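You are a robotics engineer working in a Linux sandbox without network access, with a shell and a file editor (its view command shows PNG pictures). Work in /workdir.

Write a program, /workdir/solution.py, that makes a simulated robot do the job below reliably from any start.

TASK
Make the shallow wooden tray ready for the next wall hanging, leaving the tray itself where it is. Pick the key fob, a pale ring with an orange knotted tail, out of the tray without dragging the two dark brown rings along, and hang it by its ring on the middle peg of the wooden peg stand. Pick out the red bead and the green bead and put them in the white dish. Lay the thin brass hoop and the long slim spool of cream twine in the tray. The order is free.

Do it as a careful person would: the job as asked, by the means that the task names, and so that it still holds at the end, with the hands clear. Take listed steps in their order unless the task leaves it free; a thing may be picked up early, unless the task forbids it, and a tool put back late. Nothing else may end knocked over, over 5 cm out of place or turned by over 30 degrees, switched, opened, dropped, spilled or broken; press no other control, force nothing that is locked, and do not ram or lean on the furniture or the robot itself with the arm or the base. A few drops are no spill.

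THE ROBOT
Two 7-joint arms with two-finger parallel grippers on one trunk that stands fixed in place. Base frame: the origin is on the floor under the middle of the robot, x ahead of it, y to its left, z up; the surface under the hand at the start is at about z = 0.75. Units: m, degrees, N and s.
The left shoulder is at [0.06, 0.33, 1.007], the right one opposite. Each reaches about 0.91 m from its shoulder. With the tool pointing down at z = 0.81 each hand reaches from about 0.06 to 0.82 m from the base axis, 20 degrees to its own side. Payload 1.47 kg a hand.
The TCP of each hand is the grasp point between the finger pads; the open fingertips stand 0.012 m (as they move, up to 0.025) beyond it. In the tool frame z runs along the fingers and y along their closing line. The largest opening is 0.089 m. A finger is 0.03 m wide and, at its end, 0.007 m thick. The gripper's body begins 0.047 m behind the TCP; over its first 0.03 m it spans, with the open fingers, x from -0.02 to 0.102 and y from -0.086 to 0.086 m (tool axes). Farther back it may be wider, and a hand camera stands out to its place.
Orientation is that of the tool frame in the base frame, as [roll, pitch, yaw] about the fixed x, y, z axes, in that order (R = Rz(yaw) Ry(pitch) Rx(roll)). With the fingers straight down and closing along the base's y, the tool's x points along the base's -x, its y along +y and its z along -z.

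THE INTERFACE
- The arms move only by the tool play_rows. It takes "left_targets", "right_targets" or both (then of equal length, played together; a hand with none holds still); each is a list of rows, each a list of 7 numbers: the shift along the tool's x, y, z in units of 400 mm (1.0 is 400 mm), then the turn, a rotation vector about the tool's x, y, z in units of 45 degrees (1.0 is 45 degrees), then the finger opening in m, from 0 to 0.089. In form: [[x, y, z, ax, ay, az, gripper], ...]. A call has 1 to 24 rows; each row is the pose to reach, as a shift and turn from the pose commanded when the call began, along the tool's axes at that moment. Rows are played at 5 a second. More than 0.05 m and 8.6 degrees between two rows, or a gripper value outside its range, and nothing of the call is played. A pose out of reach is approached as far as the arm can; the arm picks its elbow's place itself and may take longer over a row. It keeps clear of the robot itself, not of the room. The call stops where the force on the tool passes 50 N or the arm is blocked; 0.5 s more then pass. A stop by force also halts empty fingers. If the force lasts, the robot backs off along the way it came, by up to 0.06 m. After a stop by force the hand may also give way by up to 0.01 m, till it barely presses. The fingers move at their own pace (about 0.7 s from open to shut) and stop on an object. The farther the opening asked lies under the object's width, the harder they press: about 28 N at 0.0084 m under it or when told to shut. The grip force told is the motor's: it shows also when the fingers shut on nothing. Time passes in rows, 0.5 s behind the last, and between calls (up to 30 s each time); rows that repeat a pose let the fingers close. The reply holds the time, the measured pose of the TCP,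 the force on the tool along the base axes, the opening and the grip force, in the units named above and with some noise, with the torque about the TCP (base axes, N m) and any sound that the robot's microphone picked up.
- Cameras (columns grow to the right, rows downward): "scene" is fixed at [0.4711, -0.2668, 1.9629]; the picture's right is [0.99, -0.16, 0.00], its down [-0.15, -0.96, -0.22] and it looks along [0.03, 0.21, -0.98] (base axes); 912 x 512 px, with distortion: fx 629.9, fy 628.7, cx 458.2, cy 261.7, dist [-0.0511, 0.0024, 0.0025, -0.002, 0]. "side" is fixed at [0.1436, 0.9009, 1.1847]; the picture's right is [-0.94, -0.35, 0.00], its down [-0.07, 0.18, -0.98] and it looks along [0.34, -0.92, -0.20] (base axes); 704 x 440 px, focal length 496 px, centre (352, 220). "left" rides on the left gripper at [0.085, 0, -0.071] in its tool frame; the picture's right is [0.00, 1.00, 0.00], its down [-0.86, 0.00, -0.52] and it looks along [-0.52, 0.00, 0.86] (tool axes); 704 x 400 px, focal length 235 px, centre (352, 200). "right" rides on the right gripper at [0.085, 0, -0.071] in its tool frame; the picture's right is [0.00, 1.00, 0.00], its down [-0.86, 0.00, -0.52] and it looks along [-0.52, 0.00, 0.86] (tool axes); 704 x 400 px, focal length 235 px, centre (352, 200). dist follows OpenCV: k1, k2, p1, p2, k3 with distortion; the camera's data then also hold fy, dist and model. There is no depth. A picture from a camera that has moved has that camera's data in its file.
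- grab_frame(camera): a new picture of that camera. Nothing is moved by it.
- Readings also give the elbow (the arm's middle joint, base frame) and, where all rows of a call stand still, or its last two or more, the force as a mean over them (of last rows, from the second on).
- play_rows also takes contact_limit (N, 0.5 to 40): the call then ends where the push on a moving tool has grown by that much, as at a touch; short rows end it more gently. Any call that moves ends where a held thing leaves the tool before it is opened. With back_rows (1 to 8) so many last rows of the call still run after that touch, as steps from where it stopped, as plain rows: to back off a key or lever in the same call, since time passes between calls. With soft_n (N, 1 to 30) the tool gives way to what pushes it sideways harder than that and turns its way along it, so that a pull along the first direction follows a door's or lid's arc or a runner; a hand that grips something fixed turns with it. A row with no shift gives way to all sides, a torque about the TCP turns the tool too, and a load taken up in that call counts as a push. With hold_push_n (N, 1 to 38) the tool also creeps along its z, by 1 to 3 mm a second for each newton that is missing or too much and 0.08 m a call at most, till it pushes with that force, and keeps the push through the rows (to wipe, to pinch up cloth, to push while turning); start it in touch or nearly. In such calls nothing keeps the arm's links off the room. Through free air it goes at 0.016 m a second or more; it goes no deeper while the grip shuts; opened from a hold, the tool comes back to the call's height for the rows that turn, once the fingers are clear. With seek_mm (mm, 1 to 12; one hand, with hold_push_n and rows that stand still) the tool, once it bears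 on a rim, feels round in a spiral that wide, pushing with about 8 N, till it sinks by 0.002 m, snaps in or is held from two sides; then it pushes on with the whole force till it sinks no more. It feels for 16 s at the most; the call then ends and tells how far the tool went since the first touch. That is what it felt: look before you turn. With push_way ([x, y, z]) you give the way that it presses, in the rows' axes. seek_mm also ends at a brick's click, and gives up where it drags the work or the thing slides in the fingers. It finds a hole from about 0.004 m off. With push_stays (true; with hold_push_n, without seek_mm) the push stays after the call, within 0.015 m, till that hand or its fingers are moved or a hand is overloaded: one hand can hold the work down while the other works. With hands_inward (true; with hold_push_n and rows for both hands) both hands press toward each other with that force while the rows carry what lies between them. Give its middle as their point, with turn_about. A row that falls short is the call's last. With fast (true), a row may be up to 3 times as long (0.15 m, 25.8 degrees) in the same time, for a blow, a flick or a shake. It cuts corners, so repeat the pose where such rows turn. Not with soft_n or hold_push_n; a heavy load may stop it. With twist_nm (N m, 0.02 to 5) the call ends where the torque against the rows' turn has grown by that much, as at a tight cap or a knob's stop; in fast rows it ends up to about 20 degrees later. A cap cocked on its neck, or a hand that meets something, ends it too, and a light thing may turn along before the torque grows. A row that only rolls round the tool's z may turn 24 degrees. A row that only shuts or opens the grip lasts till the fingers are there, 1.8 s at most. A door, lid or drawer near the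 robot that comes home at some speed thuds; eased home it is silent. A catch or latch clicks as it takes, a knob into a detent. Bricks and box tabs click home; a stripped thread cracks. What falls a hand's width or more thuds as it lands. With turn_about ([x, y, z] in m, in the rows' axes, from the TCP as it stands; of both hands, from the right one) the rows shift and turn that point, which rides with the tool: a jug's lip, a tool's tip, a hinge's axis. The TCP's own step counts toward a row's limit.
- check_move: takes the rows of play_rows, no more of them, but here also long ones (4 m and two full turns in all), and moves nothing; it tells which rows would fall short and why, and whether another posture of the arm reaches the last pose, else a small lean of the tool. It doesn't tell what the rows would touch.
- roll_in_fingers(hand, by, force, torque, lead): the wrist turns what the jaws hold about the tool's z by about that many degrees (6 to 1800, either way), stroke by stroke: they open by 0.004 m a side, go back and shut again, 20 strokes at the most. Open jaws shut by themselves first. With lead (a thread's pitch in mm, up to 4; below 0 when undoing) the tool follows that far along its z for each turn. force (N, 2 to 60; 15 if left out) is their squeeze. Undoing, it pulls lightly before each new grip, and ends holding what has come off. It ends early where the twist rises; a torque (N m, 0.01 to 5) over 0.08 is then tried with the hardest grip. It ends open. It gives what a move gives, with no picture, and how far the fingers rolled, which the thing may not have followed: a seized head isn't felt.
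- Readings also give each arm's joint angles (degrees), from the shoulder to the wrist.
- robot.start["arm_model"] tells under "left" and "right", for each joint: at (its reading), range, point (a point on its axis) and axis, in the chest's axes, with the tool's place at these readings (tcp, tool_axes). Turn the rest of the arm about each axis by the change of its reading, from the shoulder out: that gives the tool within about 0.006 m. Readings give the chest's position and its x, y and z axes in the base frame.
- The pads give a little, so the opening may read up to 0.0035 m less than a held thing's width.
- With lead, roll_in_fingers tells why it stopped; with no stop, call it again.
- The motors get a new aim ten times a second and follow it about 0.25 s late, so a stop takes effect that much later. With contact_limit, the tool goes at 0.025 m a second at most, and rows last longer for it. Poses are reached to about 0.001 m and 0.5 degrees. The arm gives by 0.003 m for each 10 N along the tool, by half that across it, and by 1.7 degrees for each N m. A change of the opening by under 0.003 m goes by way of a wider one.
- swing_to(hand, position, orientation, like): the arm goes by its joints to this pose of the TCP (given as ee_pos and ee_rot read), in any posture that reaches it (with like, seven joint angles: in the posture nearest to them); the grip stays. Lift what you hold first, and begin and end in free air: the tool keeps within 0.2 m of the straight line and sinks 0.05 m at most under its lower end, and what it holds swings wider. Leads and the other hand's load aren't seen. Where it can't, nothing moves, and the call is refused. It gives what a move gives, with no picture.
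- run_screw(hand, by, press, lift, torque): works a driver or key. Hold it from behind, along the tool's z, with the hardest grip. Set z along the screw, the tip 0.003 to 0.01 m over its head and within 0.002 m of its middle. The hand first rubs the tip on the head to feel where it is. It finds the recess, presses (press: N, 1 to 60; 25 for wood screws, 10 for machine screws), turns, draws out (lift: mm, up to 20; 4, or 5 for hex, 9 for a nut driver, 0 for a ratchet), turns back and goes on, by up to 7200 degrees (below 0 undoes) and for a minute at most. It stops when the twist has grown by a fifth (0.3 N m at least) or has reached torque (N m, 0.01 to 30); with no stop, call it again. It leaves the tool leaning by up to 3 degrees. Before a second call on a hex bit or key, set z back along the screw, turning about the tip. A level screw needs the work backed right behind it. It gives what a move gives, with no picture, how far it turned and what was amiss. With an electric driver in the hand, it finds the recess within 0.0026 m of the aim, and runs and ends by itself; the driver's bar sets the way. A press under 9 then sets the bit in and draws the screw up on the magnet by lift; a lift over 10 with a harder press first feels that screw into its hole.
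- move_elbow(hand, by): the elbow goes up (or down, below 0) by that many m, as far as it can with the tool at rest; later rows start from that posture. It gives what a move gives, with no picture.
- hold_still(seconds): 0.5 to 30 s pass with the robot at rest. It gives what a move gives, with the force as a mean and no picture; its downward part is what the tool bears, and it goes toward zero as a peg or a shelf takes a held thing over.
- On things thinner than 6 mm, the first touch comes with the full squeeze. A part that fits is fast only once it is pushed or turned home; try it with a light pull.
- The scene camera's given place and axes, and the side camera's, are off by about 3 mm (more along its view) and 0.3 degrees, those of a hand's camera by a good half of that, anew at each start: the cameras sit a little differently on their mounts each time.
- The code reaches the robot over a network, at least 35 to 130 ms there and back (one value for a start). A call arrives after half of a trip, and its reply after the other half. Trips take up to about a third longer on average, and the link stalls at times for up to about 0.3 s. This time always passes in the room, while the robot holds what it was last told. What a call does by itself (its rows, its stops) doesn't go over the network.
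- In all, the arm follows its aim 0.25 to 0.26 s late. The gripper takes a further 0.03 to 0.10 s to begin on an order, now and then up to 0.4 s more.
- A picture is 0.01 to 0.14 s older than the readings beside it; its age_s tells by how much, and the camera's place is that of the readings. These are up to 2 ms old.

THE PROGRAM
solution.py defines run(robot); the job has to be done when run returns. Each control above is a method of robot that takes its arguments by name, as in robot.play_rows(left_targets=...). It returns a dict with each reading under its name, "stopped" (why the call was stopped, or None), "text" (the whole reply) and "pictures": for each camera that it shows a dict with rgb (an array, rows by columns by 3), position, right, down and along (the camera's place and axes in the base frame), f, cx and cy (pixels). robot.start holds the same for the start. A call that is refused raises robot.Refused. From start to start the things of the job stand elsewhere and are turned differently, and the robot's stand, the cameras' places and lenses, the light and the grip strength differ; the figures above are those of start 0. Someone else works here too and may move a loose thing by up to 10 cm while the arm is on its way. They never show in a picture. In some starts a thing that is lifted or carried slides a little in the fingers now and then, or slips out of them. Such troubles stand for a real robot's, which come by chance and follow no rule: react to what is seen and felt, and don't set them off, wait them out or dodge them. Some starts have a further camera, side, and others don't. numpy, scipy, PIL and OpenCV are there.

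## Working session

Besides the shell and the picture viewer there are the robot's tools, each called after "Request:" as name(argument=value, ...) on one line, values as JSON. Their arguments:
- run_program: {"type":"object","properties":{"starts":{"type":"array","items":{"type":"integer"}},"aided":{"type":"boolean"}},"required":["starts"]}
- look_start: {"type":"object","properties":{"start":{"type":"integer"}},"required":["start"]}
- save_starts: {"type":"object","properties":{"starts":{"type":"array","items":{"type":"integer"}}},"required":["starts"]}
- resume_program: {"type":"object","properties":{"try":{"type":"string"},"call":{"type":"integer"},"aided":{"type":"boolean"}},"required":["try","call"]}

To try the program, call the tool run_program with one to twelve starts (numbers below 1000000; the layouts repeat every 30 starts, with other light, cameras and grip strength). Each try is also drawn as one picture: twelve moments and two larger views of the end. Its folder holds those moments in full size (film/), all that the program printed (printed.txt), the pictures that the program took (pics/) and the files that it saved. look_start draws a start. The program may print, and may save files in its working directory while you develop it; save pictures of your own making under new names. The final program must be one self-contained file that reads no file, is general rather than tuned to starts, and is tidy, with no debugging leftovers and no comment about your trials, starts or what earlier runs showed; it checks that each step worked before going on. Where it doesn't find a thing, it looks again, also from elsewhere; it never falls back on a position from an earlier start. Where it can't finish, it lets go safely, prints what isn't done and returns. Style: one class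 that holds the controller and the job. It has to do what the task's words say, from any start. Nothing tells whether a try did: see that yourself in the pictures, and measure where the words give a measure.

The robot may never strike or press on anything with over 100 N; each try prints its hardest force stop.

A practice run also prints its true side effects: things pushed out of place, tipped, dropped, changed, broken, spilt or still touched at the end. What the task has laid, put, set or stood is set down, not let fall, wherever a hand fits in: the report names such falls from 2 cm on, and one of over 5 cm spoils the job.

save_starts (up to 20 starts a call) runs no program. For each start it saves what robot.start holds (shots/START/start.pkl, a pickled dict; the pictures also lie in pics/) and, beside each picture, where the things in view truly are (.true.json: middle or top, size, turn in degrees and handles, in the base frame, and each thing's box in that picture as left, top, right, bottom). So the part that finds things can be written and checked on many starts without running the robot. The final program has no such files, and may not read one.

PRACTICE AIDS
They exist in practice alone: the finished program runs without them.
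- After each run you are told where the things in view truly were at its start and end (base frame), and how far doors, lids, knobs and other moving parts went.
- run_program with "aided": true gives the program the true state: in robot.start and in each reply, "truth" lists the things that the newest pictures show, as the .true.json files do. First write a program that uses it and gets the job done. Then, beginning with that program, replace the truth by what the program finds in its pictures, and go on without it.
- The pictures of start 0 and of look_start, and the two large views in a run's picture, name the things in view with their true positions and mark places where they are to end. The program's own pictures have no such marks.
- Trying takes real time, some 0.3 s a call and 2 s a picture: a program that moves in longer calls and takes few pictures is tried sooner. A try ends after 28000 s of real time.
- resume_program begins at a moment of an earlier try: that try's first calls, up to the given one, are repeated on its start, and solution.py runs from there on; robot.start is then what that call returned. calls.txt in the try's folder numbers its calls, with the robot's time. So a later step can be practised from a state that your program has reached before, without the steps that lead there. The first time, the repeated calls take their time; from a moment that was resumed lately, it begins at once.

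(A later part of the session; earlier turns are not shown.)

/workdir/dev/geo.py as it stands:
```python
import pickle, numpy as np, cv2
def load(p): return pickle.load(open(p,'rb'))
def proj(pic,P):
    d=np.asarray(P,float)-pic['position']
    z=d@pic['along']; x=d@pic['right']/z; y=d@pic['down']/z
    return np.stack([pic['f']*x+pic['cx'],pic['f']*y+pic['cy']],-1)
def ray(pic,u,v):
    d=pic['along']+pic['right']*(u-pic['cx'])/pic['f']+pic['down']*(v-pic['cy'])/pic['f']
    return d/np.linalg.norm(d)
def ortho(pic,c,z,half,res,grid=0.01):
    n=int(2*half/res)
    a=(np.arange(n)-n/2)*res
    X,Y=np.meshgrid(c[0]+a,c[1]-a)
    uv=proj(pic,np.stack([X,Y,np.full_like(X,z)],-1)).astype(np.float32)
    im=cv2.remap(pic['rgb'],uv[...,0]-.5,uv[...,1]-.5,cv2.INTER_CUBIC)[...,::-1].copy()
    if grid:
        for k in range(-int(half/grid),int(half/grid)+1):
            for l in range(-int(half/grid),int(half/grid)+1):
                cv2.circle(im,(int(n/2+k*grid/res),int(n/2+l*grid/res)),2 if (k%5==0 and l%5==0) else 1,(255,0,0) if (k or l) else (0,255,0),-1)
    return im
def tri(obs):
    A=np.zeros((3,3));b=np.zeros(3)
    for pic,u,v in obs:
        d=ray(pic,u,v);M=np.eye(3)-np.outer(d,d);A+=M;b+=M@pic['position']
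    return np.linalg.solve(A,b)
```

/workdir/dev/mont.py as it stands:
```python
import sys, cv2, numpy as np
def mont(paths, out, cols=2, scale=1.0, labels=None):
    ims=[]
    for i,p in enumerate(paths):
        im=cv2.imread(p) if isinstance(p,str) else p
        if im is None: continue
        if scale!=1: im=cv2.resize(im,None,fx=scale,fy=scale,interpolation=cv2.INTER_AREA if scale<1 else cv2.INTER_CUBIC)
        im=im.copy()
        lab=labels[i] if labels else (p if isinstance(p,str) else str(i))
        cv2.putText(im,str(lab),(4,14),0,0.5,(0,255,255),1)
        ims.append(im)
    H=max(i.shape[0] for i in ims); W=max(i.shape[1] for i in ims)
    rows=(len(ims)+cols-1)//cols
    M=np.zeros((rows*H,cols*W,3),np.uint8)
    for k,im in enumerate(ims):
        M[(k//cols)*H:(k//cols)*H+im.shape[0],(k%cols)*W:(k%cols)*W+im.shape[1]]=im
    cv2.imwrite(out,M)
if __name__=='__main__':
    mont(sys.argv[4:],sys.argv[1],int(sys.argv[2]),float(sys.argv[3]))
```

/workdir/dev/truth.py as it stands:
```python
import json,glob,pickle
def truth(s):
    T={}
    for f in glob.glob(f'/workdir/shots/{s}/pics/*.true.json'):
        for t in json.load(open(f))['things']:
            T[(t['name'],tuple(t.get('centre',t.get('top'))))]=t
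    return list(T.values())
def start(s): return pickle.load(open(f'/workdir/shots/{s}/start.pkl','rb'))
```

```bash
cd /workdir; grep -v '^\(left\|chest\)' runs/005_start0/printed.txt | sed 's/ j \[[^]]*\]//; s/pics \[\]//; s/the force on the tool changed.*got//' | cut -c1-420 | head -82; python3 dev/mont.py dev/m1.png 3 0.8 runs/005_start0/v*_right*.png
```

```text
t=6.0 left to [0.4  0.42 1.1 ] [0. 0.] err [-0.3 -0.8 -1.3] rot 0.1 w 0.0889 F [-0.3, -0.2, 0.8] stop None  1.4s
t=12.0 right to [ 0.4 -0.2  1.1] [0. 0.] err [ 0.1  0.3 -0.7] rot 0.2 w 0.089 F [0.1, 0.4, -0.2] stop None  1.3s
t=14.6 right to [ 0.436 -0.356  0.8  ] [0. 0.] err [-1.   1.  -0.8] rot 0.4 w 0.02 F [0.2, 0.7, -0.1] stop None  1.8s
t=18.1 right to [ 0.436 -0.356  0.765] [0. 0.] err [ 0.2  0.2 10.5] rot 0.4 w 0.02 F [1.1, -0.4, -0.4] stop stopped in row 15 (right hand):   2.1s
still 0.0 {} 19.7 [0.4372, -0.3562, 0.7781] 0.0002 21.9 [-0.4, -0.6, 5.3] None
t=20.7 right to [ 0.436 -0.356  0.82 ] [0. 0.] err [  0.8   0.8 -32.5] rot 0.2 w 0.0002 F [0.7, 0.3, 0.6] stop stopped in row 3 (right hand): the held thing left the tool; the commanded pose is now the measured one  1.1s
[('brass hoop', [0.437, -0.299, 0.752], -8.0, 0, [0.124, 0.124, 0.006])]
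t=22.6 right to [ 0.4368 -0.3552  0.7875] [40.  0.] err [-0.8  0.2 -1.5] rot 0.3 w 0.0002 F [0.3, -0.4, 0.5] stop None  1.7s
t=24.4 right to [ 0.436 -0.355  0.786] [0. 0.] err [-0.4 -0.9 -0.1] rot 0.1 w 0.0002 F [-0.8, -0.2, 0.1] stop None  1.6s
[('brass hoop', [0.437, -0.299, 0.752], -8.0, 0, [0.124, 0.124, 0.006])]
t=25.9 right to [ 0.436 -0.356  0.765] [0. 0.] err [-0.2  0.2 13.5] rot 0.2 w 0.0002 F [-0.7, 0.4, 1.4] stop stopped in row 4 (right hand):   1.5s
still 0.015 {} 27.7 [0.4358, -0.3561, 0.779] 0.0149 0.1 [0.2, 0.4, 1.9] None
t=28.8 right to [ 0.436 -0.356  0.83 ] [0. 0.] err [0.1 1.4 0.2] rot 0.4 w 0.0149 F [-0.6, 0.3, 1.3] stop None  1.0s
[('brass hoop', [0.438, -0.291, 0.752], -9.0, 0, [0.124, 0.124, 0.006])]
t=30.5 right to [ 0.4675 -0.3421  0.8   ] [30.  0.] err [ 0.   0.3 -0.4] rot 0.4 w 0.0199 F [0.2, 0.0, 0.1] stop None  1.0s
t=34.0 right to [ 0.4675 -0.3421  0.765 ] [30.  0.] err [ 1.  -1.5 10.4] rot 0.4 w 0.0199 F [-0.7, 0.9, 0.7] stop stopped in row 14 (right hand):   2.6s
still 0.02 {'hold_push_n': 3} 35.1 [0.4685, -0.3436, 0.7753] 0.0199 0.1 [-0.5, -0.2, 3.1] None
still 0.0 {'hold_push_n': 3} 37.1 [0.4681, -0.3435, 0.775] 0.006 28.1 [-1.1, 0.2, 4.3] None
t=38.7 right to [ 0.4675 -0.3421  0.82  ] [30.  0.] err [-0.7  0.6 -2. ] rot 0.2 w 0.006 F [-0.4, 0.1, -0.1] stop None  2.4s
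[('brass hoop', [0.439, -0.292, 0.795], -9.0, 0, [0.124, 0.124, 0.006])]
t=40.6 right to [ 0.4668 -0.3415  0.818 ] [70.  0.] err [-0.1 -0.5 -0.1] rot 0.3 w 0.006 F [0.3, 0.4, -0.6] stop None  2.3s
t=42.4 right to [ 0.4667 -0.342   0.8179] [30.  0.] err [0.  0.3 1.2] rot 0.3 w 0.006 F [0.1, 0.4, -0.2] stop None  1.7s
[('brass hoop', [0.439, -0.293, 0.796], -9.0, 0, [0.124, 0.124, 0.006])]
t=45.7 right to [ 0.4675 -0.3421  0.765 ] [30.  0.] err [ 0.5 -0.2 10.1] rot 0.5 w 0.006 F [-0.6, -0.3, 1.2] stop stopped in row 13 (right hand):   3.9s
still 0.015 {} 47.3 [0.4681, -0.3422, 0.7754] 0.0148 0.1 [0.0, 0.7, 0.4] None
t=48.2 right to [ 0.4675 -0.3421  0.83  ] [30.  0.] err [-0.8 -0.2  0.1] rot 0.2 w 0.0148 F [-0.6, 0.6, 0.3] stop None  0.8s
[('brass hoop', [0.44, -0.293, 0.752], -10.0, 0, [0.124, 0.124, 0.006])]
t=50.0 right to [ 0.44  -0.352  0.8  ] [0. 0.] err [-0.7  0.   0.2] rot 0.2 w 0.0199 F [1.0, 0.1, 0.4] stop None  1.5s
t=53.3 right to [ 0.44  -0.352  0.765] [0. 0.] err [ 0.8 -0.1 10.3] rot 0.1 w 0.0199 F [0.0, -0.3, -0.1] stop stopped in row 14 (right hand):   2.2s
still 0.02 {'hold_push_n': 6} 54.5 [0.4408, -0.3522, 0.7752] 0.0199 0.1 [-2.3, -0.6, 7.3] None
still 0.0 {} 56.5 [0.4412, -0.3516, 0.7748] 0.0062 26.9 [-1.2, 1.0, 7.2] None
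t=58.1 right to [ 0.44  -0.352  0.82 ] [0. 0.] err [-0.7 -1.  -2.3] rot 0.3 w 0.0062 F [0.7, 0.2, -0.6] stop None  1.6s
[('brass hoop', [0.44, -0.296, 0.795], -11.0, 0, [0.124, 0.124, 0.006])]
t=60.0 right to [ 0.4393 -0.353   0.8177] [40.  0.] err [ 0.   0.8 -0.2] rot 0.1 w 0.0062 F [-0.5, 0.6, -0.5] stop None  2.6s
t=61.8 right to [ 0.4393 -0.3522  0.8175] [0. 0.] err [ 0.8 -0.5  0.1] rot 0.2 w 0.0062 F [0.7, 0.2, -1.4] stop None  2.6s
[('brass hoop', [0.44, -0.296, 0.794], -11.0, 0, [0.124, 0.124, 0.006])]
t=65.2 right to [ 0.44  -0.352  0.765] [0. 0.] err [0.4 0.6 9.9] rot 0.3 w 0.0062 F [0.0, 0.6, 0.7] stop stopped in row 13 (right hand):   3.6s
still 0.015 {} 66.8 [0.4405, -0.3513, 0.7753] 0.0144 0.1 [-0.6, 0.1, 1.9] None
t=67.7 right to [ 0.44  -0.352  0.83 ] [0. 0.] err [-1.9  0.4 -0.8] rot 0.5 w 0.0144 F [0.3, 0.6, -0.1] stop None  0.8s
[('brass hoop', [0.441, -0.295, 0.752], -12.0, 0, [0.124, 0.124, 0.006])]
t=71.0 right to [ 0.5   -0.295  0.8  ] [90.  0.] err [ 0.3 -0.4 -0.2] rot 0.7 w 0.02 F [-0.3, 0.3, 0.0] stop None  1.9s
t=74.5 right to [ 0.5   -0.295  0.765] [90.  0.] err [ 0.5 -0.9 10.4] rot 0.4 w 0.02 F [-0.9, 0.3, 0.6] stop stopped in row 14 (right hand):   2.6s
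still 0.0 {'hold_push_n': 2} 76.5 [0.5013, -0.2951, 0.7783] 0.0001 22.0 [0.7, 0.5, 2.5] None
t=77.5 right to [ 0.5   -0.295  0.82 ] [90.  0.] err [  0.2  -1.2 -30.5] rot 0.5 w 0.0001 F [0.3, 0.4, -0.4] stop stopped in row 3 (right hand): the held thing left the tool; the commanded pose is now the measured one  1.3s
[('brass hoop', [0.444, -0.295, 0.752], -12.0, 0, [0.124, 0.124, 0.006])]
t=79.4 right to [ 0.5002 -0.2962  0.7895] [130.   0.] err [-0.4 -0.2 -0.8] rot 0.2 w 0.0001 F [0.5, -0.2, 0.5] stop None  1.8s
t=81.2 right to [ 0.4998 -0.2964  0.7887] [90.  0.] err [-0.5  0.4 -0.2] rot 0.2 w 0.0001 F [-0.5, -0.3, 0.5] stop None  1.3s
[('brass hoop', [0.444, -0.295, 0.752], -12.0, 0, [0.124, 0.124, 0.006])]
t=82.8 right to [ 0.5   -0.295  0.765] [90.  0.] err [ 0.1 -0.9 13.2] rot 0.2 w 0.0001 F [-0.9, 0.4, 1.0] stop stopped in row 5 (right hand):   1.6s
still 0.015 {} 84.4 [0.5001, -0.2959, 0.779] 0.015 0.1 [0.1, 0.2, 2.9] None
t=85.5 right to [ 0.5   -0.295  0.83 ] [90.  0.] err [-1.1 -0.4 -0.9] rot 0.4 w 0.015 F [-0.4, -0.9, -0.1] stop None  1.0s
[('brass hoop', [0.453, -0.295, 0.752], -12.0, 0, [0.124, 0.124, 0.006])]
t=91.8 right to [0.3809 0.101  0.85  ] [-89.   0.] err [-0.8  0.3  2.3] rot 0.2 w 0.0348 F [-0.6, 0.1, -0.1] stop None  1.5s
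t: 91.8
right_ee_pos: [0.3801, 0.1013, 0.8523]
right_ee_rot: [-179.9, 0.2, -88.9]
right_force: [-0.6, 0.1, -0.1]
right_moment: [0.01, 0.0, 0.0]
right_width: 0.0348
right_grip_force: 0.1
right_joint angles: [42.6, 20.5, 11.8, 110.6, -5.4, 49.2, 146.1]
right_elbow: [0.1648, -0.2187, 1.2641]
right joints allow a turn about the tool's z of: [30.0, -350.0]
{'stopped': None, 'text': 'every row is in reach', 'every row is in reach': '', 'truth': [{'name': 'knotted key fob', 'centre': [0.381, 0.094, 0.761], 'size': [0.063, 0.142, 0.014], 'yaw': -179.0, 'tilt': 1, 'foot_top_z': [0.753, 0.768]}, {'name': 'middle peg', 'top': [0.725, -0.13, 1.138], 'size': [0.01, 0.066], 'yaw': -90.0}, {'name': 'wooden bead', 'centre': [0.307, 0.062, 0.767], 'size': [0.024, 0.024, 0.022], 'y
{'stopped': None, 'text': 'every row is in reach', 'every row is in reach': '', 'truth': [{'name': 'knotted key fob', 'centre': [0.381, 0.094, 0.761], 'size': [0.063, 0.142, 0.014], 'yaw': -179.0, 'tilt': 1, 'foot_top_z': [0.753, 0.768]}, {'name': 'middle peg', 'top': [0.725, -0.13, 1.138], 'size': [0.01, 0.066], 'yaw': -90.0}, {'name': 'wooden bead', 'centre': [0.307, 0.062, 0.767], 'size': [0.024, 0.024, 0.022], 'y
t=93.1 right to [0.3809 0.101  0.79  ] [-89.   0.] err [ 0.1 -0.1 -0.8] rot 0.1 w 0.0348 F [0.7, 0.1, 0.0] stop None  1.2s
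t=94.8 right to [0.3809 0.101  0.77  ] [-89.   0.] err [ 0.5 -0.2 10.5] rot 0.1 w 0.0348 F [-0.3, -0.7, -0.2] stop stopped in row 6 (right hand):   3.3s
still 0.012 {} 96.4 [0.3815, 0.1008, 0.7811] 0.013 2.3 [-0.2, -0.7, 2.1] None
t=97.6 right to [0.3809 0.101  0.81  ] [-89.   0.] err [ 0.4  0.2 -2. ] rot 0.1 w 0.013 F [0.3, 0.6, -0.4] stop None  2.2s
still 0.012 {} 99.0 [0.3813, 0.1011, 0.8078] 0.013 1.3 [0.1, -0.1, -0.1] None
[('knotted key fob', [0.381, 0.094, 0.787], -179.0, 1, [0.063, 0.142, 0.014])]
t=101.5 right to [0.3809 0.101  0.77  ] [-89.   0.] err [ 0.6  1.5 11.2] rot 0.1 w 0.0123 F [0.1, -0.2, 0.4] stop stopped in row 9 (right hand):   3.7s
still 0.03 {} 103.1 [0.3815, 0.1025, 0.7812] 0.0295 0.1 [-0.6, -0.2, -0.2] None
still 0.01 {} 104.7 [0.3816, 0.1025, 0.7814] 0.0109 5.1 [-0.6, 0.1, 0.9] None
t=106.7 right to [0.3809 0.101  0.81  ] [-89.   0.] err [-0.4 -0.1 -0.1] rot 0.1 w 0.0105 F [0.4, 0.8, -0.4] stop None  1.7s
still 0.01 {} 107.7 [0.3804, 0.101, 0.8098] 0.0096 0.2 [-0.3, -0.9, -0.3] stopped in row 3 (right hand): the held thing left the tool; the commanded pose is now the measured one
[('knotted key fob', [0.38, 0.094, 0.761], -179.0, 1, [0.063, 0.142, 0.014])]
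t=109.8 right to [0.3809 0.101  0.77  ] [-89.   0.] err [-0.1 -0.4 20.1] rot 0.1 w 0.0096 F [-0.1, 0.9, 0.1] stop stopped in row 7 (right hand):   1.6s
still 0.03 {} 111.4 [0.3808, 0.1006, 0.7901] 0.03 0.1 [0.2, 0.2, 0.5] None
still 0.007 {} 113.0 [0.3808, 0.1009, 0.7904] 0.0077 0.0 [-0.1, 0.8, -0.1] None
t=114.2 right to [0.3809 0.101  0.81  ] [-89.   0.] err [-0.6  0.4 -0.5] rot 0.1 w 0.0077 F [-0.4, -0.3, 0.5] stop None  0.7s
still 0.007 {} 115.5 [0.3803, 0.1013, 0.8094] 0.0077 0.2 [-0.4, 0.4, 0.5] None
```

View /workdir/dev/m1.png

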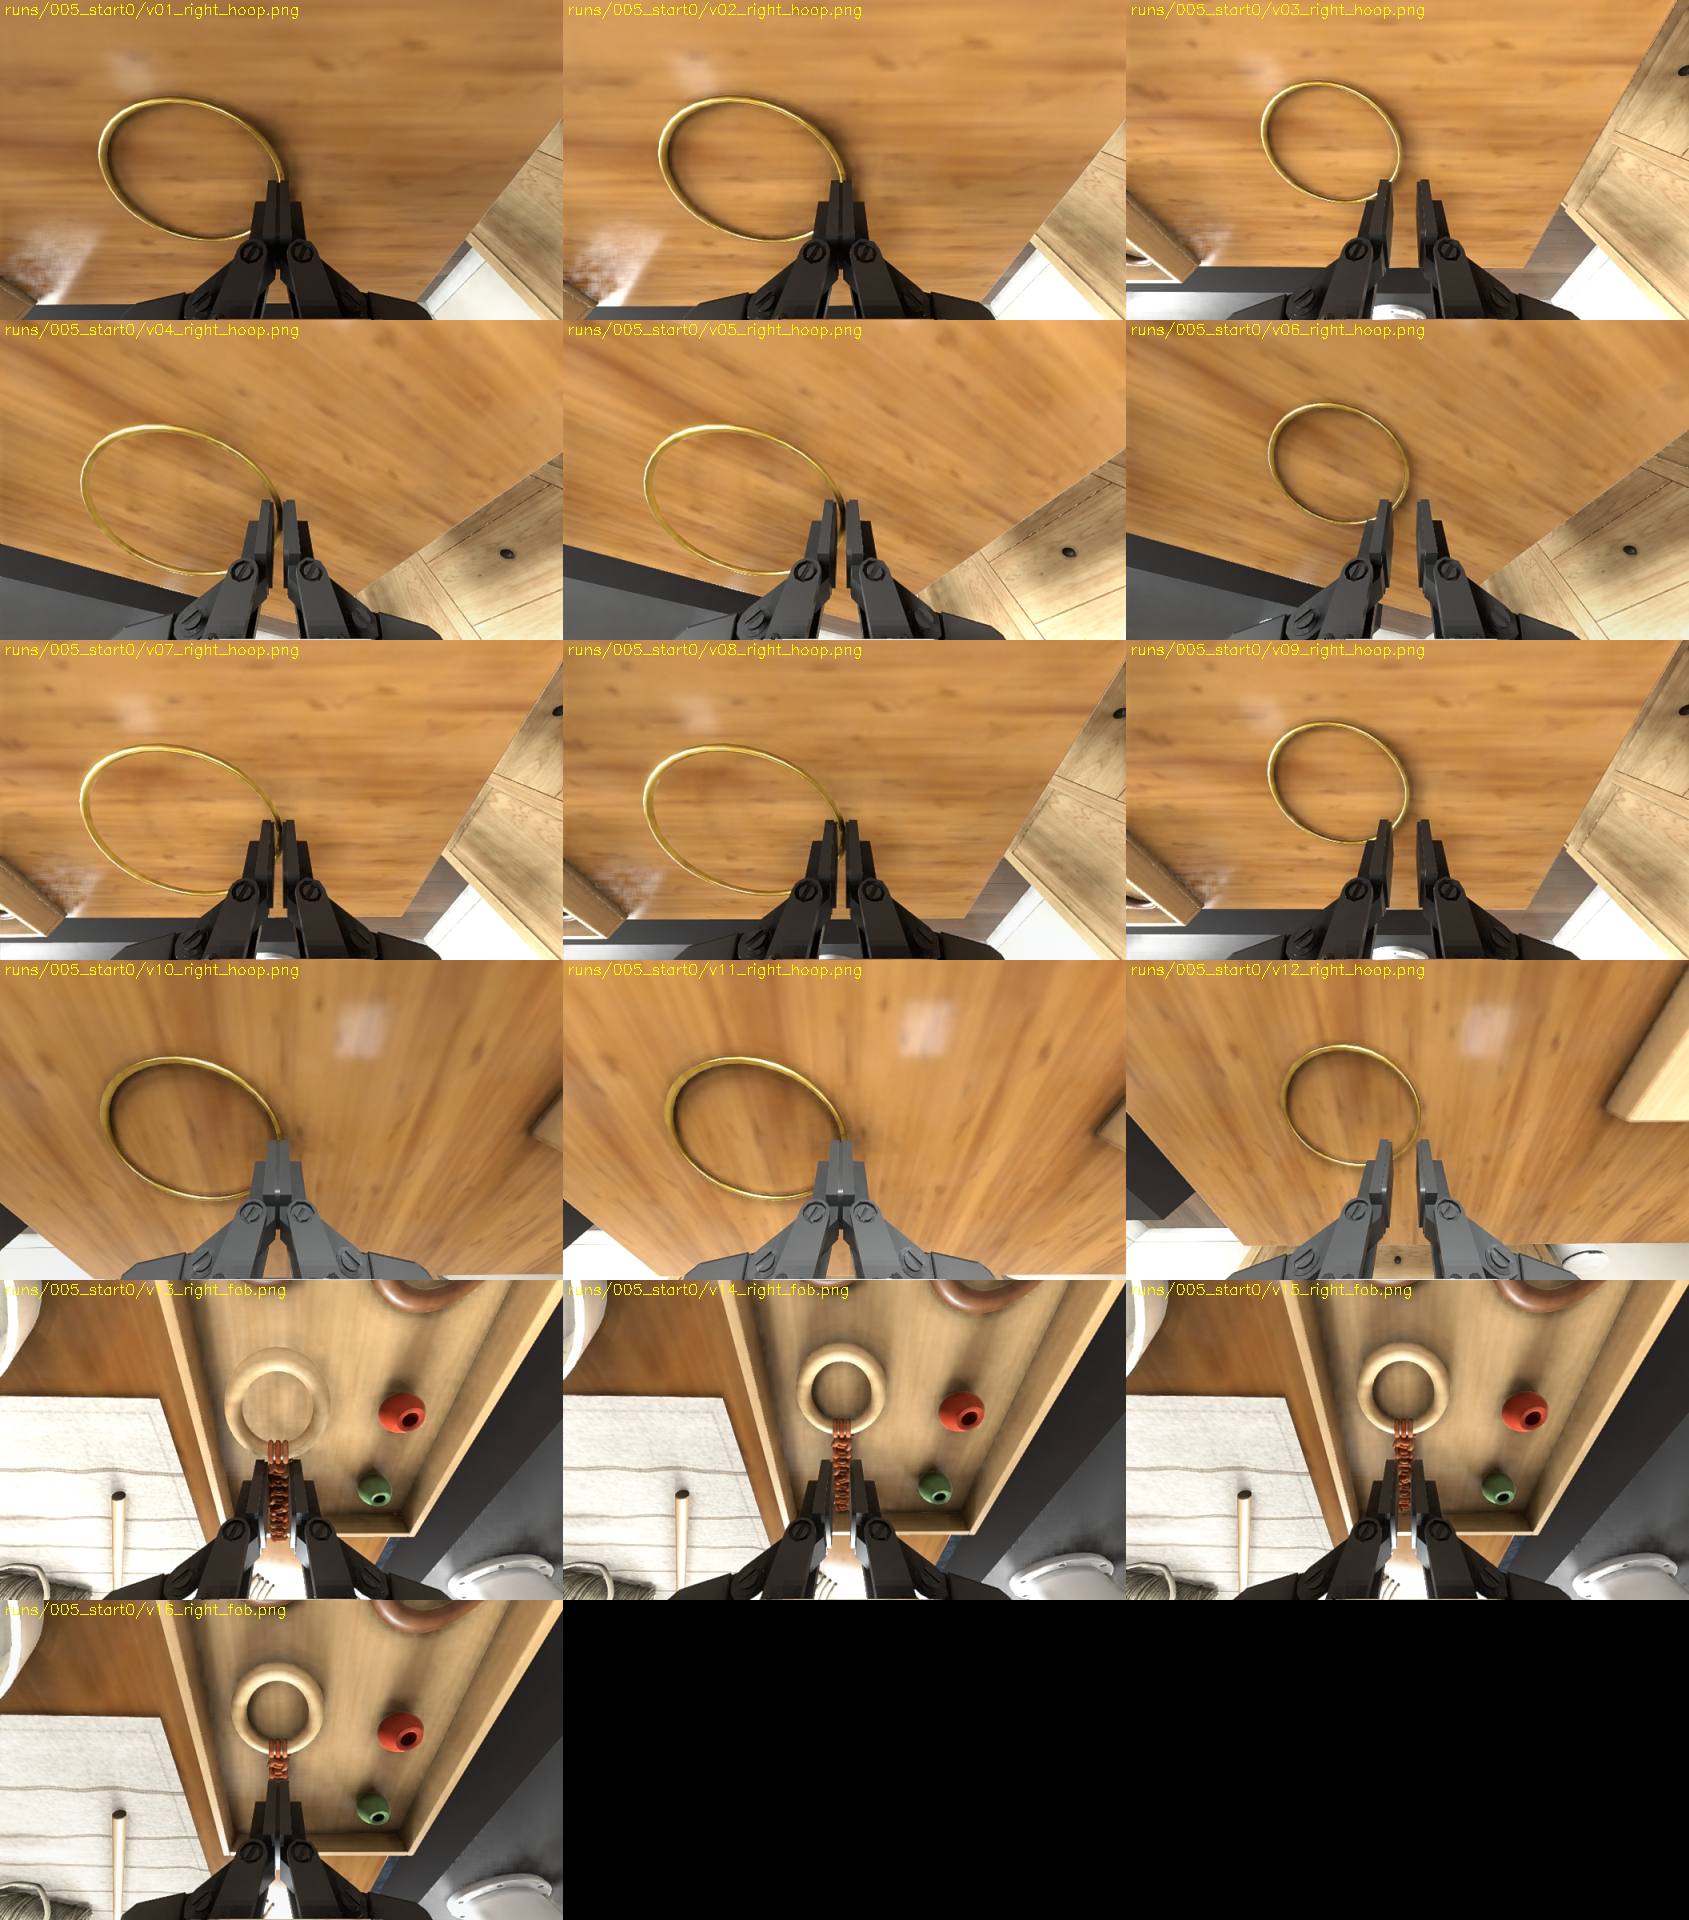

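```bash
cd /workdir; cat > dev/see.py <<'E'
import math
import cv2
import numpy as np
from scipy import ndimage, optimize
from scipy.spatial.transform import Rotation

TABLE = 0.75
TRAY_HALF = (0.125, 0.085)
TRAY_WALL = 0.006
TRAY_RIM = TABLE + 0.026
FLOOR = TABLE + 0.005
DISH_RADIUS, DISH_FLAT, DISH_RIM = 0.0825, 0.052, TABLE + 0.033
HOOP_RADIUS = 0.059
RING_RADIUS, RING_TUBE = 0.024, 0.005
BEAD_RADIUS = 0.012
SPOOL_HALF, SPOOL_RADIUS = 0.0755, 0.019

def unit(degrees):
    return np.exp(1j * np.radians(degrees))

def xyz(place, z):
    place = np.asarray(place)
    return np.stack(np.broadcast_arrays(place.real, place.imag, z), -1)

def fingertip(opening):
    return math.sqrt(0.055 ** 2 - (opening / 2 - 0.009) ** 2) - 0.030

def project(pic, points):
    rel = np.asarray(points) - pic['position']
    depth = rel @ pic['along']
    ahead = np.maximum(depth, 1e-3)
    x, y = rel @ pic['right'] / ahead, rel @ pic['down'] / ahead
    if 'dist' in pic:
        k1, k2, p1, p2, k3 = pic['dist']
        r2 = np.minimum(x * x + y * y, 2.0)
        gain = 1 + r2 * (k1 + r2 * (k2 + r2 * k3))
        x, y = (x * gain + 2 * p1 * x * y + p2 * (r2 + 2 * x * x),
                y * gain + 2 * p2 * x * y + p1 * (r2 + 2 * y * y))
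    u = np.where(depth > 0.01, pic['f'] * x + pic['cx'] - 0.5, -1e4)
    v = pic.get('fy', pic['f']) * y + pic['cy'] - 0.5
    return np.clip(u, -1e4, 1e4).astype(np.float32), np.clip(v, -1e4, 1e4).astype(np.float32)

def prepare(pic, tool=None):
    pic = dict(pic)
    rgb = pic['rgb'].astype(np.float32) / 255
    pic['lab'] = cv2.cvtColor(rgb, cv2.COLOR_RGB2Lab)
    free = np.ones(rgb.shape[:2], np.uint8)
    if tool is not None:
        position, axes, opening = tool
        tip, inner = fingertip(opening) + 0.002, opening / 2 - 0.002
        for side in (-1, 1):
            corners = [(x, side * y, z) for x in (-0.018, 0.018) for y, z in
                       ((inner, tip), (inner + 0.012, tip), (inner, -0.03), (inner + 0.024, -0.015))]
            corners += [(0.02, side * y, -0.05) for y in (inner, inner + 0.06)]
            u, v = project(pic, position + np.array(corners) @ axes.T)
            cv2.fillConvexPoly(free, cv2.convexHull(np.int32(np.c_[u, v])), 0)
        free[-40:] = 0
    pic['free'] = free
    return pic

def top_view(pic, z, centre, half, step):
    line = np.arange(-round(half / step), round(half / step) + 1) * step
    places = centre + line[None, :] + 1j * line[:, None]
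    u, v = project(pic, xyz(places, z))
    return dict(places=places, step=step,
                lab=cv2.remap(pic['lab'], u, v, cv2.INTER_LINEAR, borderMode=cv2.BORDER_REPLICATE),
                seen=cv2.remap(pic['free'], u, v, cv2.INTER_NEAREST))

def edge_field(lab, seen, blur=1.0, floor=1.5, spread=1.0):
    soft = cv2.GaussianBlur(lab, (0, 0), blur)
    slope = (cv2.Sobel(soft, -1, 1, 0) + 1j * cv2.Sobel(soft, -1, 0, 1)) / 8
    field = (slope ** 2).sum(-1) / ((abs(slope) ** 2).sum(-1) + floor ** 2)
    field *= cv2.erode(seen, np.ones((5, 5), np.uint8))
    return ndimage.gaussian_filter(field, spread)

def circle(*radii, count=72):
    ways = unit(np.arange(count) * 360 / count)
    return np.concatenate([r * ways for r in radii]), np.tile(ways, len(radii))

def rectangle(*halves, count=24):
    t = np.linspace(-0.95, 0.95, count)
    points = [side for a, b in halves for s in (-1, 1) for side in (a * t + 1j * s * b, s * a + 1j * b * t)]
    return np.concatenate(points), np.tile(np.repeat([1j, 1], count), 2 * len(halves))

def sample(view, layer, places):
    cell = (np.asarray(places) - view['places'][0, 0]) / view['step']
    return ndimage.map_coordinates(layer, [np.atleast_1d(cell.imag), np.atleast_1d(cell.real)], order=1)

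def match_outline(view, outline, angles=(0,), count=1, least=0.6, floor=1.5):
    points, normals = outline
    field = edge_field(view['lab'], view['seen'], floor=floor)
    seen = view['seen'].astype(np.float32)
    reach = int(abs(points).max() / view['step']) + 2
    maps = []
    for angle in angles:
        cells = np.round(points * unit(angle) / view['step']) + reach * (1 + 1j)
        kernel = np.zeros((2 * reach + 1,) * 2, np.complex64)
        np.add.at(kernel, (cells.imag.astype(int), cells.real.astype(int)), (normals * unit(angle)) ** 2 / len(points))
        total, visible = (cv2.filter2D(a, -1, b, borderType=cv2.BORDER_CONSTANT) for a, b in
                          ((field.real, kernel.real), (seen, abs(kernel))))
        total += cv2.filter2D(field.imag, -1, kernel.imag, borderType=cv2.BORDER_CONSTANT)
        maps.append(total / np.maximum(visible, least))
    best, turn = np.max(maps, 0), np.argmax(maps, 0)
    peaks = np.flatnonzero(best == ndimage.maximum_filter(best, int(0.02 / view['step'])))
    def misfit(q):
        way = unit(q[2])
        at = (q[0] + 1j * q[1]) / 1000 + points * way
        agree = (sample(view, field, at) * np.conj(normals * way) ** 2).real
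        return -agree.mean() / max(sample(view, seen, at).mean(), least)
    found = []
    for peak in peaks[np.argsort(-best.flat[peaks])[:count]]:
        place = view['places'].flat[peak] * 1000
        first = np.array([place.real, place.imag, angles[turn.flat[peak]]])
        fit = optimize.minimize(misfit, first, method='Nelder-Mead', options=dict(
            initial_simplex=first + np.vstack([np.zeros(3), np.eye(3)]), xatol=0.1, fatol=1e-3))
        found.append(dict(at=(fit.x[0] + 1j * fit.x[1]) / 1000, angle=fit.x[2], score=-fit.fun))
    return sorted(found, key=lambda f: -f['score'])
E
cat > dev/data.py <<'E'
import glob, pickle, numpy as np, sys
sys.path.insert(0,'/workdir/dev')
from truth import *
from scipy.spatial.transform import Rotation as Rot
def tool(r,h): return np.array(r[h+'_ee_pos']), Rot.from_euler('xyz', r[h+'_ee_rot'], degrees=True).as_matrix(), r[h+'_width']
def tget(T,name): return [t for t in T if t['name']==name and ('centre' in t or name=='middle peg')]
def cpx(t): c=t.get('centre',t.get('top')); return c[0]+1j*c[1]
E
cat > dev/t1.py <<'E'
from data import *
from see import *
import time
for s in range(0,40,2):
    d=start(s); T=truth(s)
    for cam in ['right','left','scene']:
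        pic=prepare(d['pictures'][cam], tool(d,cam) if cam!='scene' else None)
        t0=time.time()
        v=top_view(pic,TRAY_RIM,0.5,0.55,0.0025)
        f=match_outline(v,rectangle(TRAY_HALF,(0.119,0.079)),np.arange(0,180,3),count=3)
        t=tget(T,'ring tray')[0]
        o=f"{s} {cam:5s} tray {abs(f[0]['at']-cpx(t))*1000:5.1f} {(f[0]['angle']-t['yaw']+90)%180-90:5.1f} {f[0]['score']:.2f} {f[1]['score']:.2f} {time.time()-t0:.1f}s"
        v=top_view(pic,DISH_RIM,0.5,0.55,0.0025)
        f=match_outline(v,circle(DISH_RADIUS),count=3); t=tget(T,'bead dish')[0]
        o+=f" | dish {abs(f[0]['at']-cpx(t))*1000:5.1f} {f[0]['score']:.2f} {f[1]['score']:.2f}"
        v=top_view(pic,TABLE+.002,0.5,0.55,0.0025)
        f=match_outline(v,circle(HOOP_RADIUS-.002,HOOP_RADIUS+.002),count=3); t=tget(T,'brass hoop')[0]
        o+=" | hoop "+' '.join(f"{abs(g['at']-cpx(t))*1000:5.1f}:{g['score']:.2f}" for g in f)
        print(o)
    if s<2:
        for cam in ['right','left']:
            pic=prepare(d['pictures'][cam], tool(d,cam)); im=pic['rgb'][...,::-1].copy(); im[pic['free']==0,2]=200; cv2.imwrite(f'/workdir/dev/mask_{cam}.png',im)
E
cd dev; python3 t1.py
```

```text
0 right tray   2.0   0.2 0.88 0.57 4.2s | dish   5.5 0.83 0.47 | hoop 564.5:0.84 539.9:0.77 292.0:0.48
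0 left  tray   0.5   0.1 0.85 0.63 4.0s | dish   2.8 0.89 0.64 | hoop 534.6:0.75 558.0:0.68   6.8:0.48
0 scene tray   3.3   0.0 0.87 0.52 4.0s | dish   3.3 0.85 0.46 | hoop   2.4:0.62 534.1:0.55 294.3:0.50
2 right tray   5.9   0.0 0.83 0.54 4.0s | dish   7.3 0.81 0.49 | hoop 674.0:0.86 646.9:0.75 383.0:0.55
2 left  tray   0.7   0.0 0.81 0.65 3.6s | dish   4.6 0.82 0.54 | hoop 651.9:0.57 676.7:0.50   9.9:0.47
2 scene tray   5.4   0.4 0.84 0.54 3.9s | dish   6.9 0.88 0.48 | hoop 379.0:0.51  13.8:0.50 616.2:0.45
4 right tray   0.0   0.0 0.84 0.53 4.1s | dish   2.1 0.87 0.50 | hoop 545.9:0.88 523.1:0.83 273.3:0.56
4 left  tray   1.7   0.2 0.81 0.61 4.3s | dish   1.2 0.88 0.68 | hoop 549.8:0.81 526.3:0.75 268.5:0.52
4 scene tray   4.5   0.2 0.85 0.62 3.9s | dish   5.2 0.91 0.52 | hoop 519.2:0.94 687.1:0.49   8.2:0.49
6 right tray   5.3  -0.6 0.82 0.55 3.8s | dish   5.8 0.81 0.49 | hoop 573.1:0.78 601.9:0.77 369.3:0.58
6 left  tray   2.0  -0.7 0.83 0.49 4.3s | dish   3.7 0.90 0.50 | hoop   8.2:0.48 510.3:0.42 653.4:0.41
6 scene tray   5.2  -0.8 0.83 0.52 4.2s | dish   5.0 0.88 0.62 | hoop   6.2:0.58 271.6:0.47 762.4:0.46
8 right tray   0.8   0.4 0.83 0.51 4.1s | dish   5.4 0.81 0.48 | hoop 690.5:0.84 666.1:0.78 414.4:0.53
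8 left  tray   1.1   0.2 0.81 0.56 3.9s | dish   5.3 0.89 0.51 | hoop   3.5:0.51 410.3:0.43 446.3:0.41
8 scene tray   7.1   0.5 0.84 0.64 4.0s | dish   5.6 0.87 0.44 | hoop   6.8:0.52 408.4:0.50 260.8:0.43
10 right tray   1.0   0.4 0.83 0.54 3.7s | dish   0.3 0.83 0.46 | hoop 655.4:0.76 627.3:0.74   3.4:0.58
10 left  tray   5.0   0.3 0.83 0.52 3.4s | dish   5.2 0.85 0.51 | hoop   8.2:0.53 687.7:0.49 450.6:0.42
10 scene tray   5.1   0.1 0.83 0.49 3.7s | dish   6.1 0.87 0.45 | hoop 580.9:0.45 351.9:0.45 258.5:0.43
12 right tray   5.6   0.4 0.86 0.50 3.4s | dish   7.6 0.86 0.49 | hoop 517.9:0.84 537.2:0.83 317.4:0.51
12 left  tray   2.6   0.4 0.83 0.64 3.6s | dish   3.3 0.90 0.60 | hoop 527.3:0.65 552.2:0.56 320.0:0.45
12 scene tray   4.5   0.5 0.83 0.47 3.6s | dish   5.1 0.85 0.45 | hoop 315.9:0.46 345.7:0.46   8.0:0.45
14 right tray   2.1   0.0 0.86 0.58 3.3s | dish   5.0 0.83 0.50 | hoop 658.9:0.81 625.5:0.74 288.5:0.51
14 left  tray   0.0   0.0 0.83 0.53 3.4s | dish   1.9 0.82 0.50 | hoop   5.2:0.46 488.0:0.45 675.0:0.44
14 scene tray   1.4   0.0 0.84 0.44 2.9s | dish   0.3 0.53 0.44 | hoop   0.7:0.49 282.1:0.49 649.6:0.46
16 right tray   0.5  -0.2 0.86 0.54 3.2s | dish   2.3 0.85 0.48 | hoop 677.5:0.83 653.1:0.82   1.1:0.56
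16 left  tray   4.4  -0.5 0.83 0.62 3.3s | dish   5.8 0.89 0.70 | hoop 649.8:0.80 677.0:0.77   5.3:0.54
16 scene tray  11.0  -0.1 0.84 0.50 3.3s | dish  10.0 0.92 0.48 | hoop 662.0:0.92 784.2:0.48   9.5:0.48
18 right tray   2.2   0.3 0.82 0.55 3.6s | dish   3.7 0.83 0.48 | hoop 578.8:0.84 557.4:0.83 310.0:0.52
18 left  tray   2.3   0.5 0.75 0.56 3.0s | dish   5.8 0.87 0.40 | hoop 312.9:0.48   2.4:0.47 301.8:0.44
18 scene tray   4.6   0.3 0.74 0.49 3.2s | dish   4.5 0.87 0.51 | hoop 558.5:0.86   6.8:0.50 308.4:0.50
20 right tray   3.5   0.0 0.86 0.57 3.1s | dish   4.4 0.86 0.50 | hoop 579.0:0.86 555.1:0.82 325.8:0.54
20 left  tray   0.0   0.0 0.84 0.55 2.9s | dish   2.5 0.86 0.48 | hoop   5.0:0.55   6.1:0.54 322.9:0.43
20 scene tray   9.7  -0.0 0.87 0.58 3.8s | dish   8.6 0.90 0.62 | hoop 554.3:0.93  12.8:0.53 588.8:0.45
22 right tray   3.0  -0.5 0.87 0.58 3.0s | dish   3.6 0.85 0.46 | hoop 653.8:0.80 627.4:0.65 323.8:0.55
22 left  tray   1.7  -0.8 0.84 0.57 3.1s | dish   2.7 0.88 0.50 | hoop   4.5:0.53 543.3:0.45 721.7:0.45
22 scene tray   8.0  -0.5 0.88 0.57 3.6s | dish   8.7 0.89 0.45 | hoop 630.7:0.63   7.4:0.62 714.3:0.59
24 right tray   2.1  -0.1 0.82 0.54 3.6s | dish   3.8 0.80 0.47 | hoop 470.3:0.78 444.0:0.73 172.4:0.54
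24 left  tray   2.4   0.1 0.83 0.63 3.9s | dish   2.9 0.87 0.65 | hoop 439.8:0.52 171.0:0.49 529.7:0.42
24 scene tray   4.6  -0.1 0.82 0.54 3.6s | dish   4.9 0.82 0.44 | hoop 447.2:0.62   4.2:0.54 471.4:0.53
26 right tray   2.9   0.1 0.85 0.47 3.8s | dish   4.6 0.84 0.51 | hoop 607.1:0.85 584.0:0.82 254.2:0.55
26 left  tray   4.0  -0.1 0.84 0.60 3.7s | dish   3.4 0.87 0.75 | hoop 608.1:0.79 585.1:0.76   7.3:0.49
26 scene tray   7.7   0.2 0.85 0.55 3.5s | dish   9.2 0.90 0.47 | hoop  10.0:0.51 300.1:0.48 688.1:0.45
28 right tray   0.4  -0.1 0.86 0.48 3.5s | dish   3.4 0.84 0.48 | hoop 638.9:0.84 617.5:0.81 391.3:0.55
28 left  tray   1.6   0.2 0.83 0.61 3.6s | dish   5.4 0.90 0.47 | hoop 610.2:0.46   3.1:0.46 384.8:0.42
28 scene tray   3.7   0.0 0.86 0.57 3.7s | dish   4.0 0.82 0.61 | hoop 617.5:0.95   6.3:0.59 384.5:0.50
30 right tray   3.5   0.2 0.86 0.52 3.7s | dish   4.0 0.84 0.49 | hoop 557.4:0.85 533.2:0.77 291.9:0.59
30 left  tray   1.2   0.1 0.84 0.69 3.5s | dish   0.9 0.87 0.75 | hoop 557.4:0.81 533.2:0.72   7.4:0.50
30 scene tray   9.7   1.8 0.64 0.47 3.6s | dish  11.3 0.85 0.46 | hoop 535.4:0.83   9.3:0.63 301.0:0.55
32 right tray   2.8   0.0 0.83 0.55 3.6s | dish   6.5 0.82 0.49 | hoop 679.9:0.85 654.7:0.75 386.1:0.54
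32 left  tray   0.7   0.0 0.82 0.60 3.5s | dish   3.2 0.88 0.72 | hoop 665.3:0.77 644.2:0.73   4.3:0.41
32 scene tray   3.6   0.0 0.78 0.45 3.4s | dish   3.5 0.83 0.64 | hoop 648.3:0.80   7.0:0.52 406.4:0.52
34 right tray   1.5   0.0 0.85 0.44 3.4s | dish   2.3 0.85 0.49 | hoop 541.3:0.82 520.6:0.81 271.4:0.53
34 left  tray   2.5   0.0 0.82 0.56 3.5s | dish   5.0 0.88 0.48 | hoop 274.4:0.50   6.3:0.45 511.3:0.44
34 scene tray   2.3   0.3 0.73 0.57 3.4s | dish   1.2 0.90 0.45 | hoop 516.3:0.71 269.6:0.48   5.3:0.46
36 right tray   2.0  -0.3 0.86 0.55 3.6s | dish   6.7 0.84 0.51 | hoop 602.9:0.82 574.2:0.77 275.4:0.52
36 left  tray   1.9  -0.7 0.83 0.63 3.4s | dish   5.5 0.86 0.62 | hoop 556.7:0.58 273.3:0.47 653.2:0.46
36 scene tray   2.1  -0.2 0.85 0.52 3.4s | dish   3.0 0.91 0.52 | hoop 557.8:0.64 273.1:0.47   3.3:0.43
38 right tray   3.6   0.0 0.82 0.54 3.2s | dish   2.5 0.85 0.49 | hoop 685.8:0.84 663.6:0.79 410.8:0.53
38 left  tray   0.2   0.0 0.79 0.66 3.2s | dish   3.4 0.91 0.73 | hoop 683.7:0.78 661.6:0.73   3.3:0.47
38 scene tray   7.8  -0.1 0.82 0.60 3.1s | dish   6.5 0.86 0.44 | hoop   4.3:0.54 263.8:0.48 407.9:0.48
```

```bash
cd /workdir/dev; cat > t2.py <<'E'
from data import *
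from see import *
from mont import mont
from geo import load
ims=[]
pics=[start(s)['pictures'][c] for s,c in [(6,'right'),(29,'right'),(1,'left')]]+[load('../runs/004_start0/v01_right_bead.pkl')['pic'],load('../runs/003_start0/v09_right_dish.pkl')['pic']]
for p in pics:
    pic=prepare(p); L,a,b=cv2.split(pic['lab'])
    def g(x,lo,hi): return cv2.applyColorMap(np.uint8(np.clip((x-lo)/(hi-lo),0,1)*255),cv2.COLORMAP_TURBO)[:300]
    ims+=[p['rgb'][:300,:,::-1], g(b-2.0*a,-40,60), g((a-0.3*b)/(L+16)*70,-30,40)]
mont(ims,'m1.png',3,0.9)
E
python3 t2.py
```

```text
(no output)
```

View /workdir/dev/m1.png

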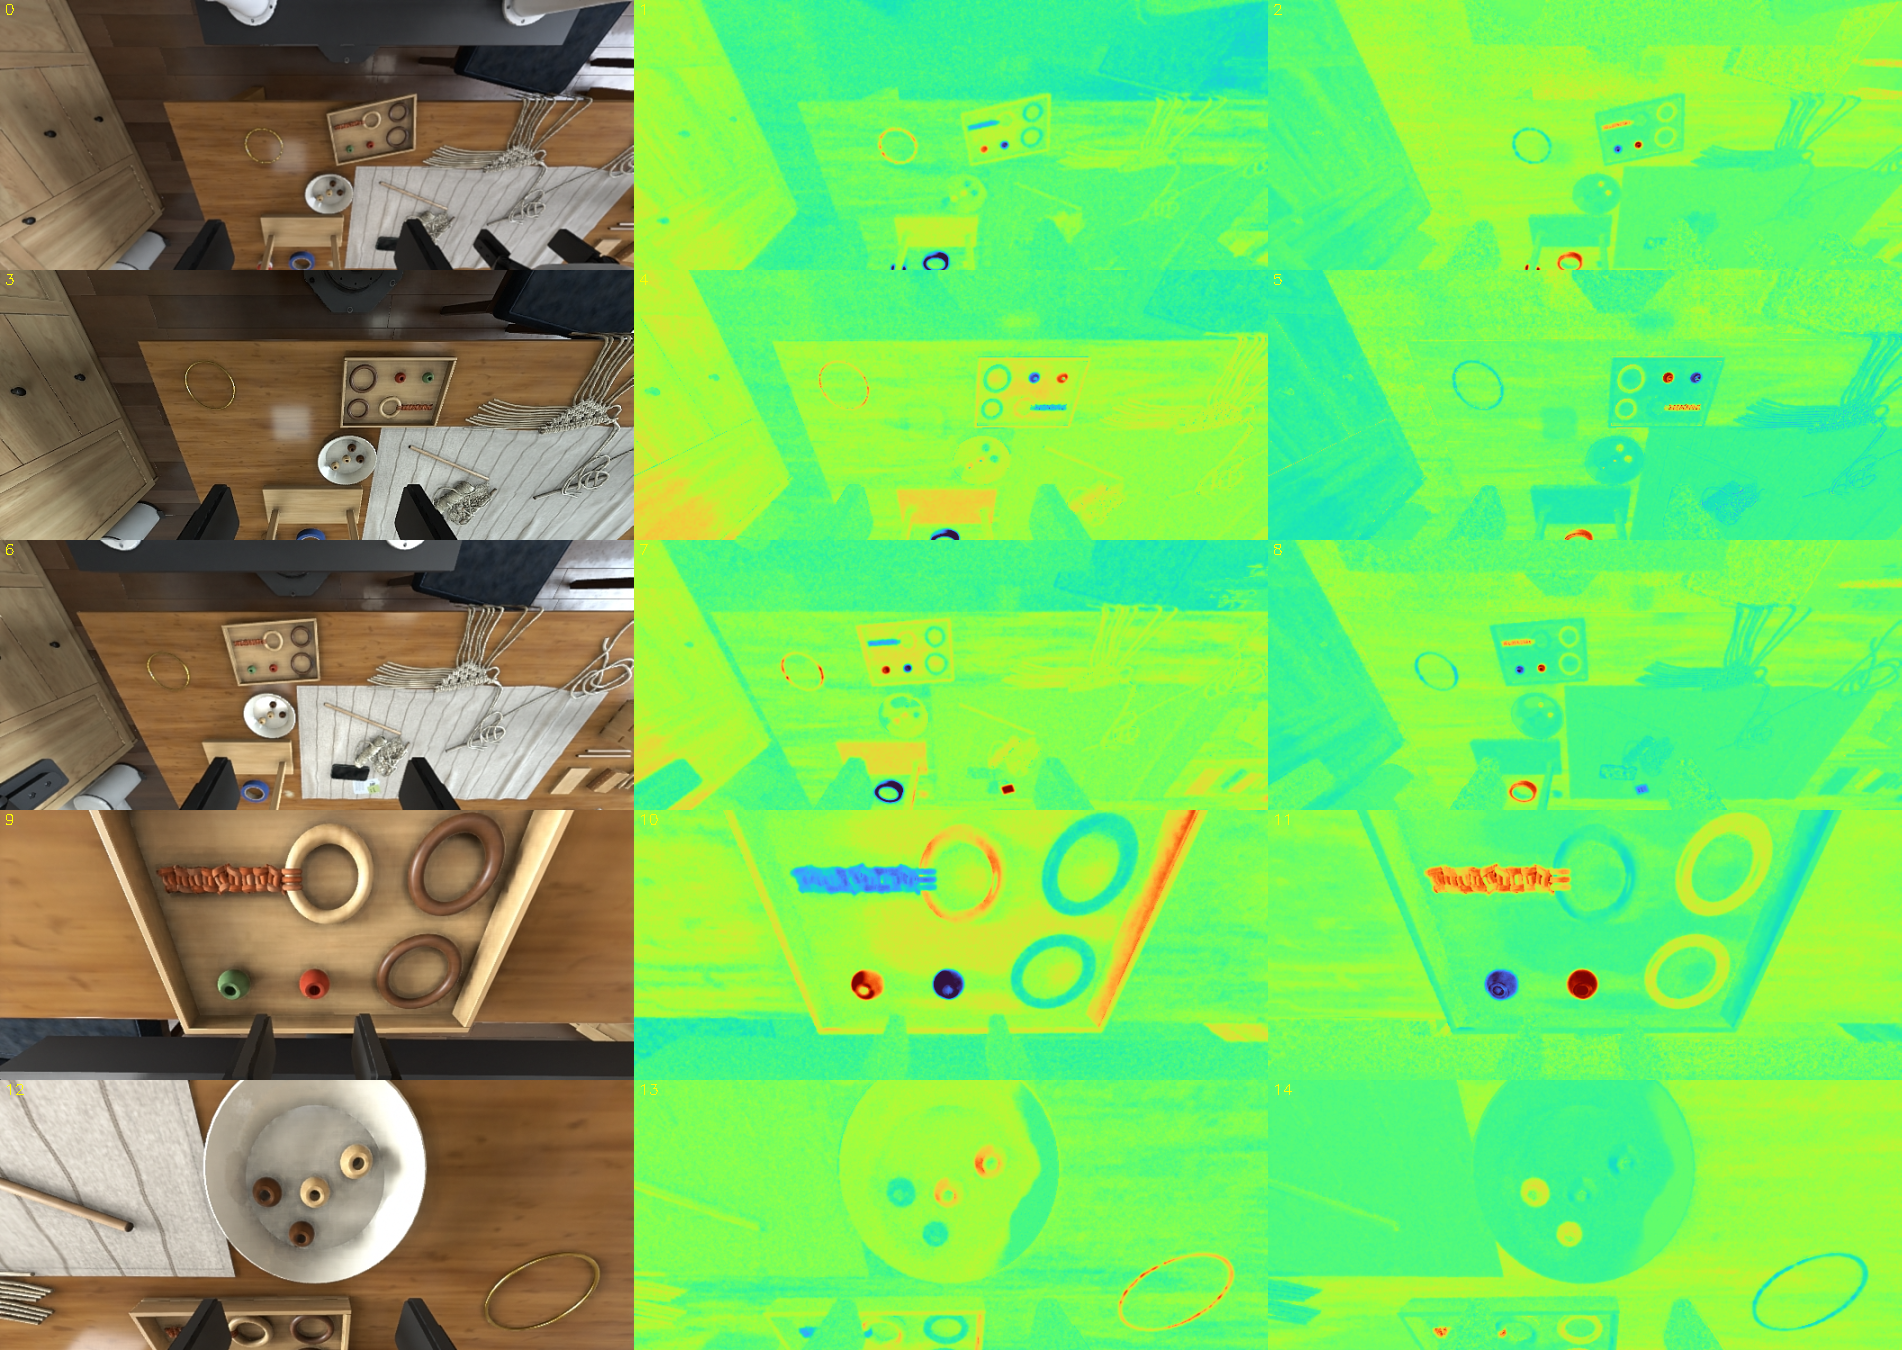

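```bash
cd /workdir/dev; cat > t3.py <<'E'
from data import *
from see import *
from mont import mont
from geo import load
def box(x0,x1,y0,y1,z0,z1):
    E=[]
    for y in (y0,y1):
        for z in (z0,z1): E.append(((x0,y,z),(x1,y,z)))
    for x in (x0,x1):
        for z in (z0,z1): E.append(((x,y0,z),(x,y1,z)))
        for y in (y0,y1): E.append(((x,y,z0),(x,y,z1)))
    return E
E=box(0,0.02,-0.15,0.15,1.111,1.155)+box(-0.07,0.07,-0.15,0.15,0.75,0.768)+box(0.0,0.02,0.115,0.135,0.768,1.111)+box(0.0,0.02,-0.135,-0.115,0.768,1.111)
for y in (-0.1,0,0.1): E.append(((0,y,1.132),(-0.07,y,1.139)))
ims=[]
for p in [load('../runs/003_start0/'+n+'.pkl')['pic'] for n in ['v11_right_peg','v13_right_peg','v15_side_peg']]+[start(0)['pictures']['scene']]:
    k=3
    im=cv2.resize(p['rgb'][...,::-1],None,fx=k,fy=k,interpolation=cv2.INTER_CUBIC)
    U=[]
    for a,b in E:
        u,v=project(p,np.array([a,b])+[0.76,-0.13,0]); U+=[(u[0],v[0]),(u[1],v[1])]
        cv2.line(im,(int((u[0]+.5)*k),int((v[0]+.5)*k)),(int((u[1]+.5)*k),int((v[1]+.5)*k)),(255,0,0),1)
    U=np.array(U); x0,y0=np.maximum((U.min(0)*k-30).astype(int),0); x1,y1=(U.max(0)*k+30).astype(int)
    ims.append(im[y0:y1,x0:x1][:950,:1100])
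mont(ims,'m1.png',2,0.9)
E
python3 t3.py
```

```text
(no output)
```

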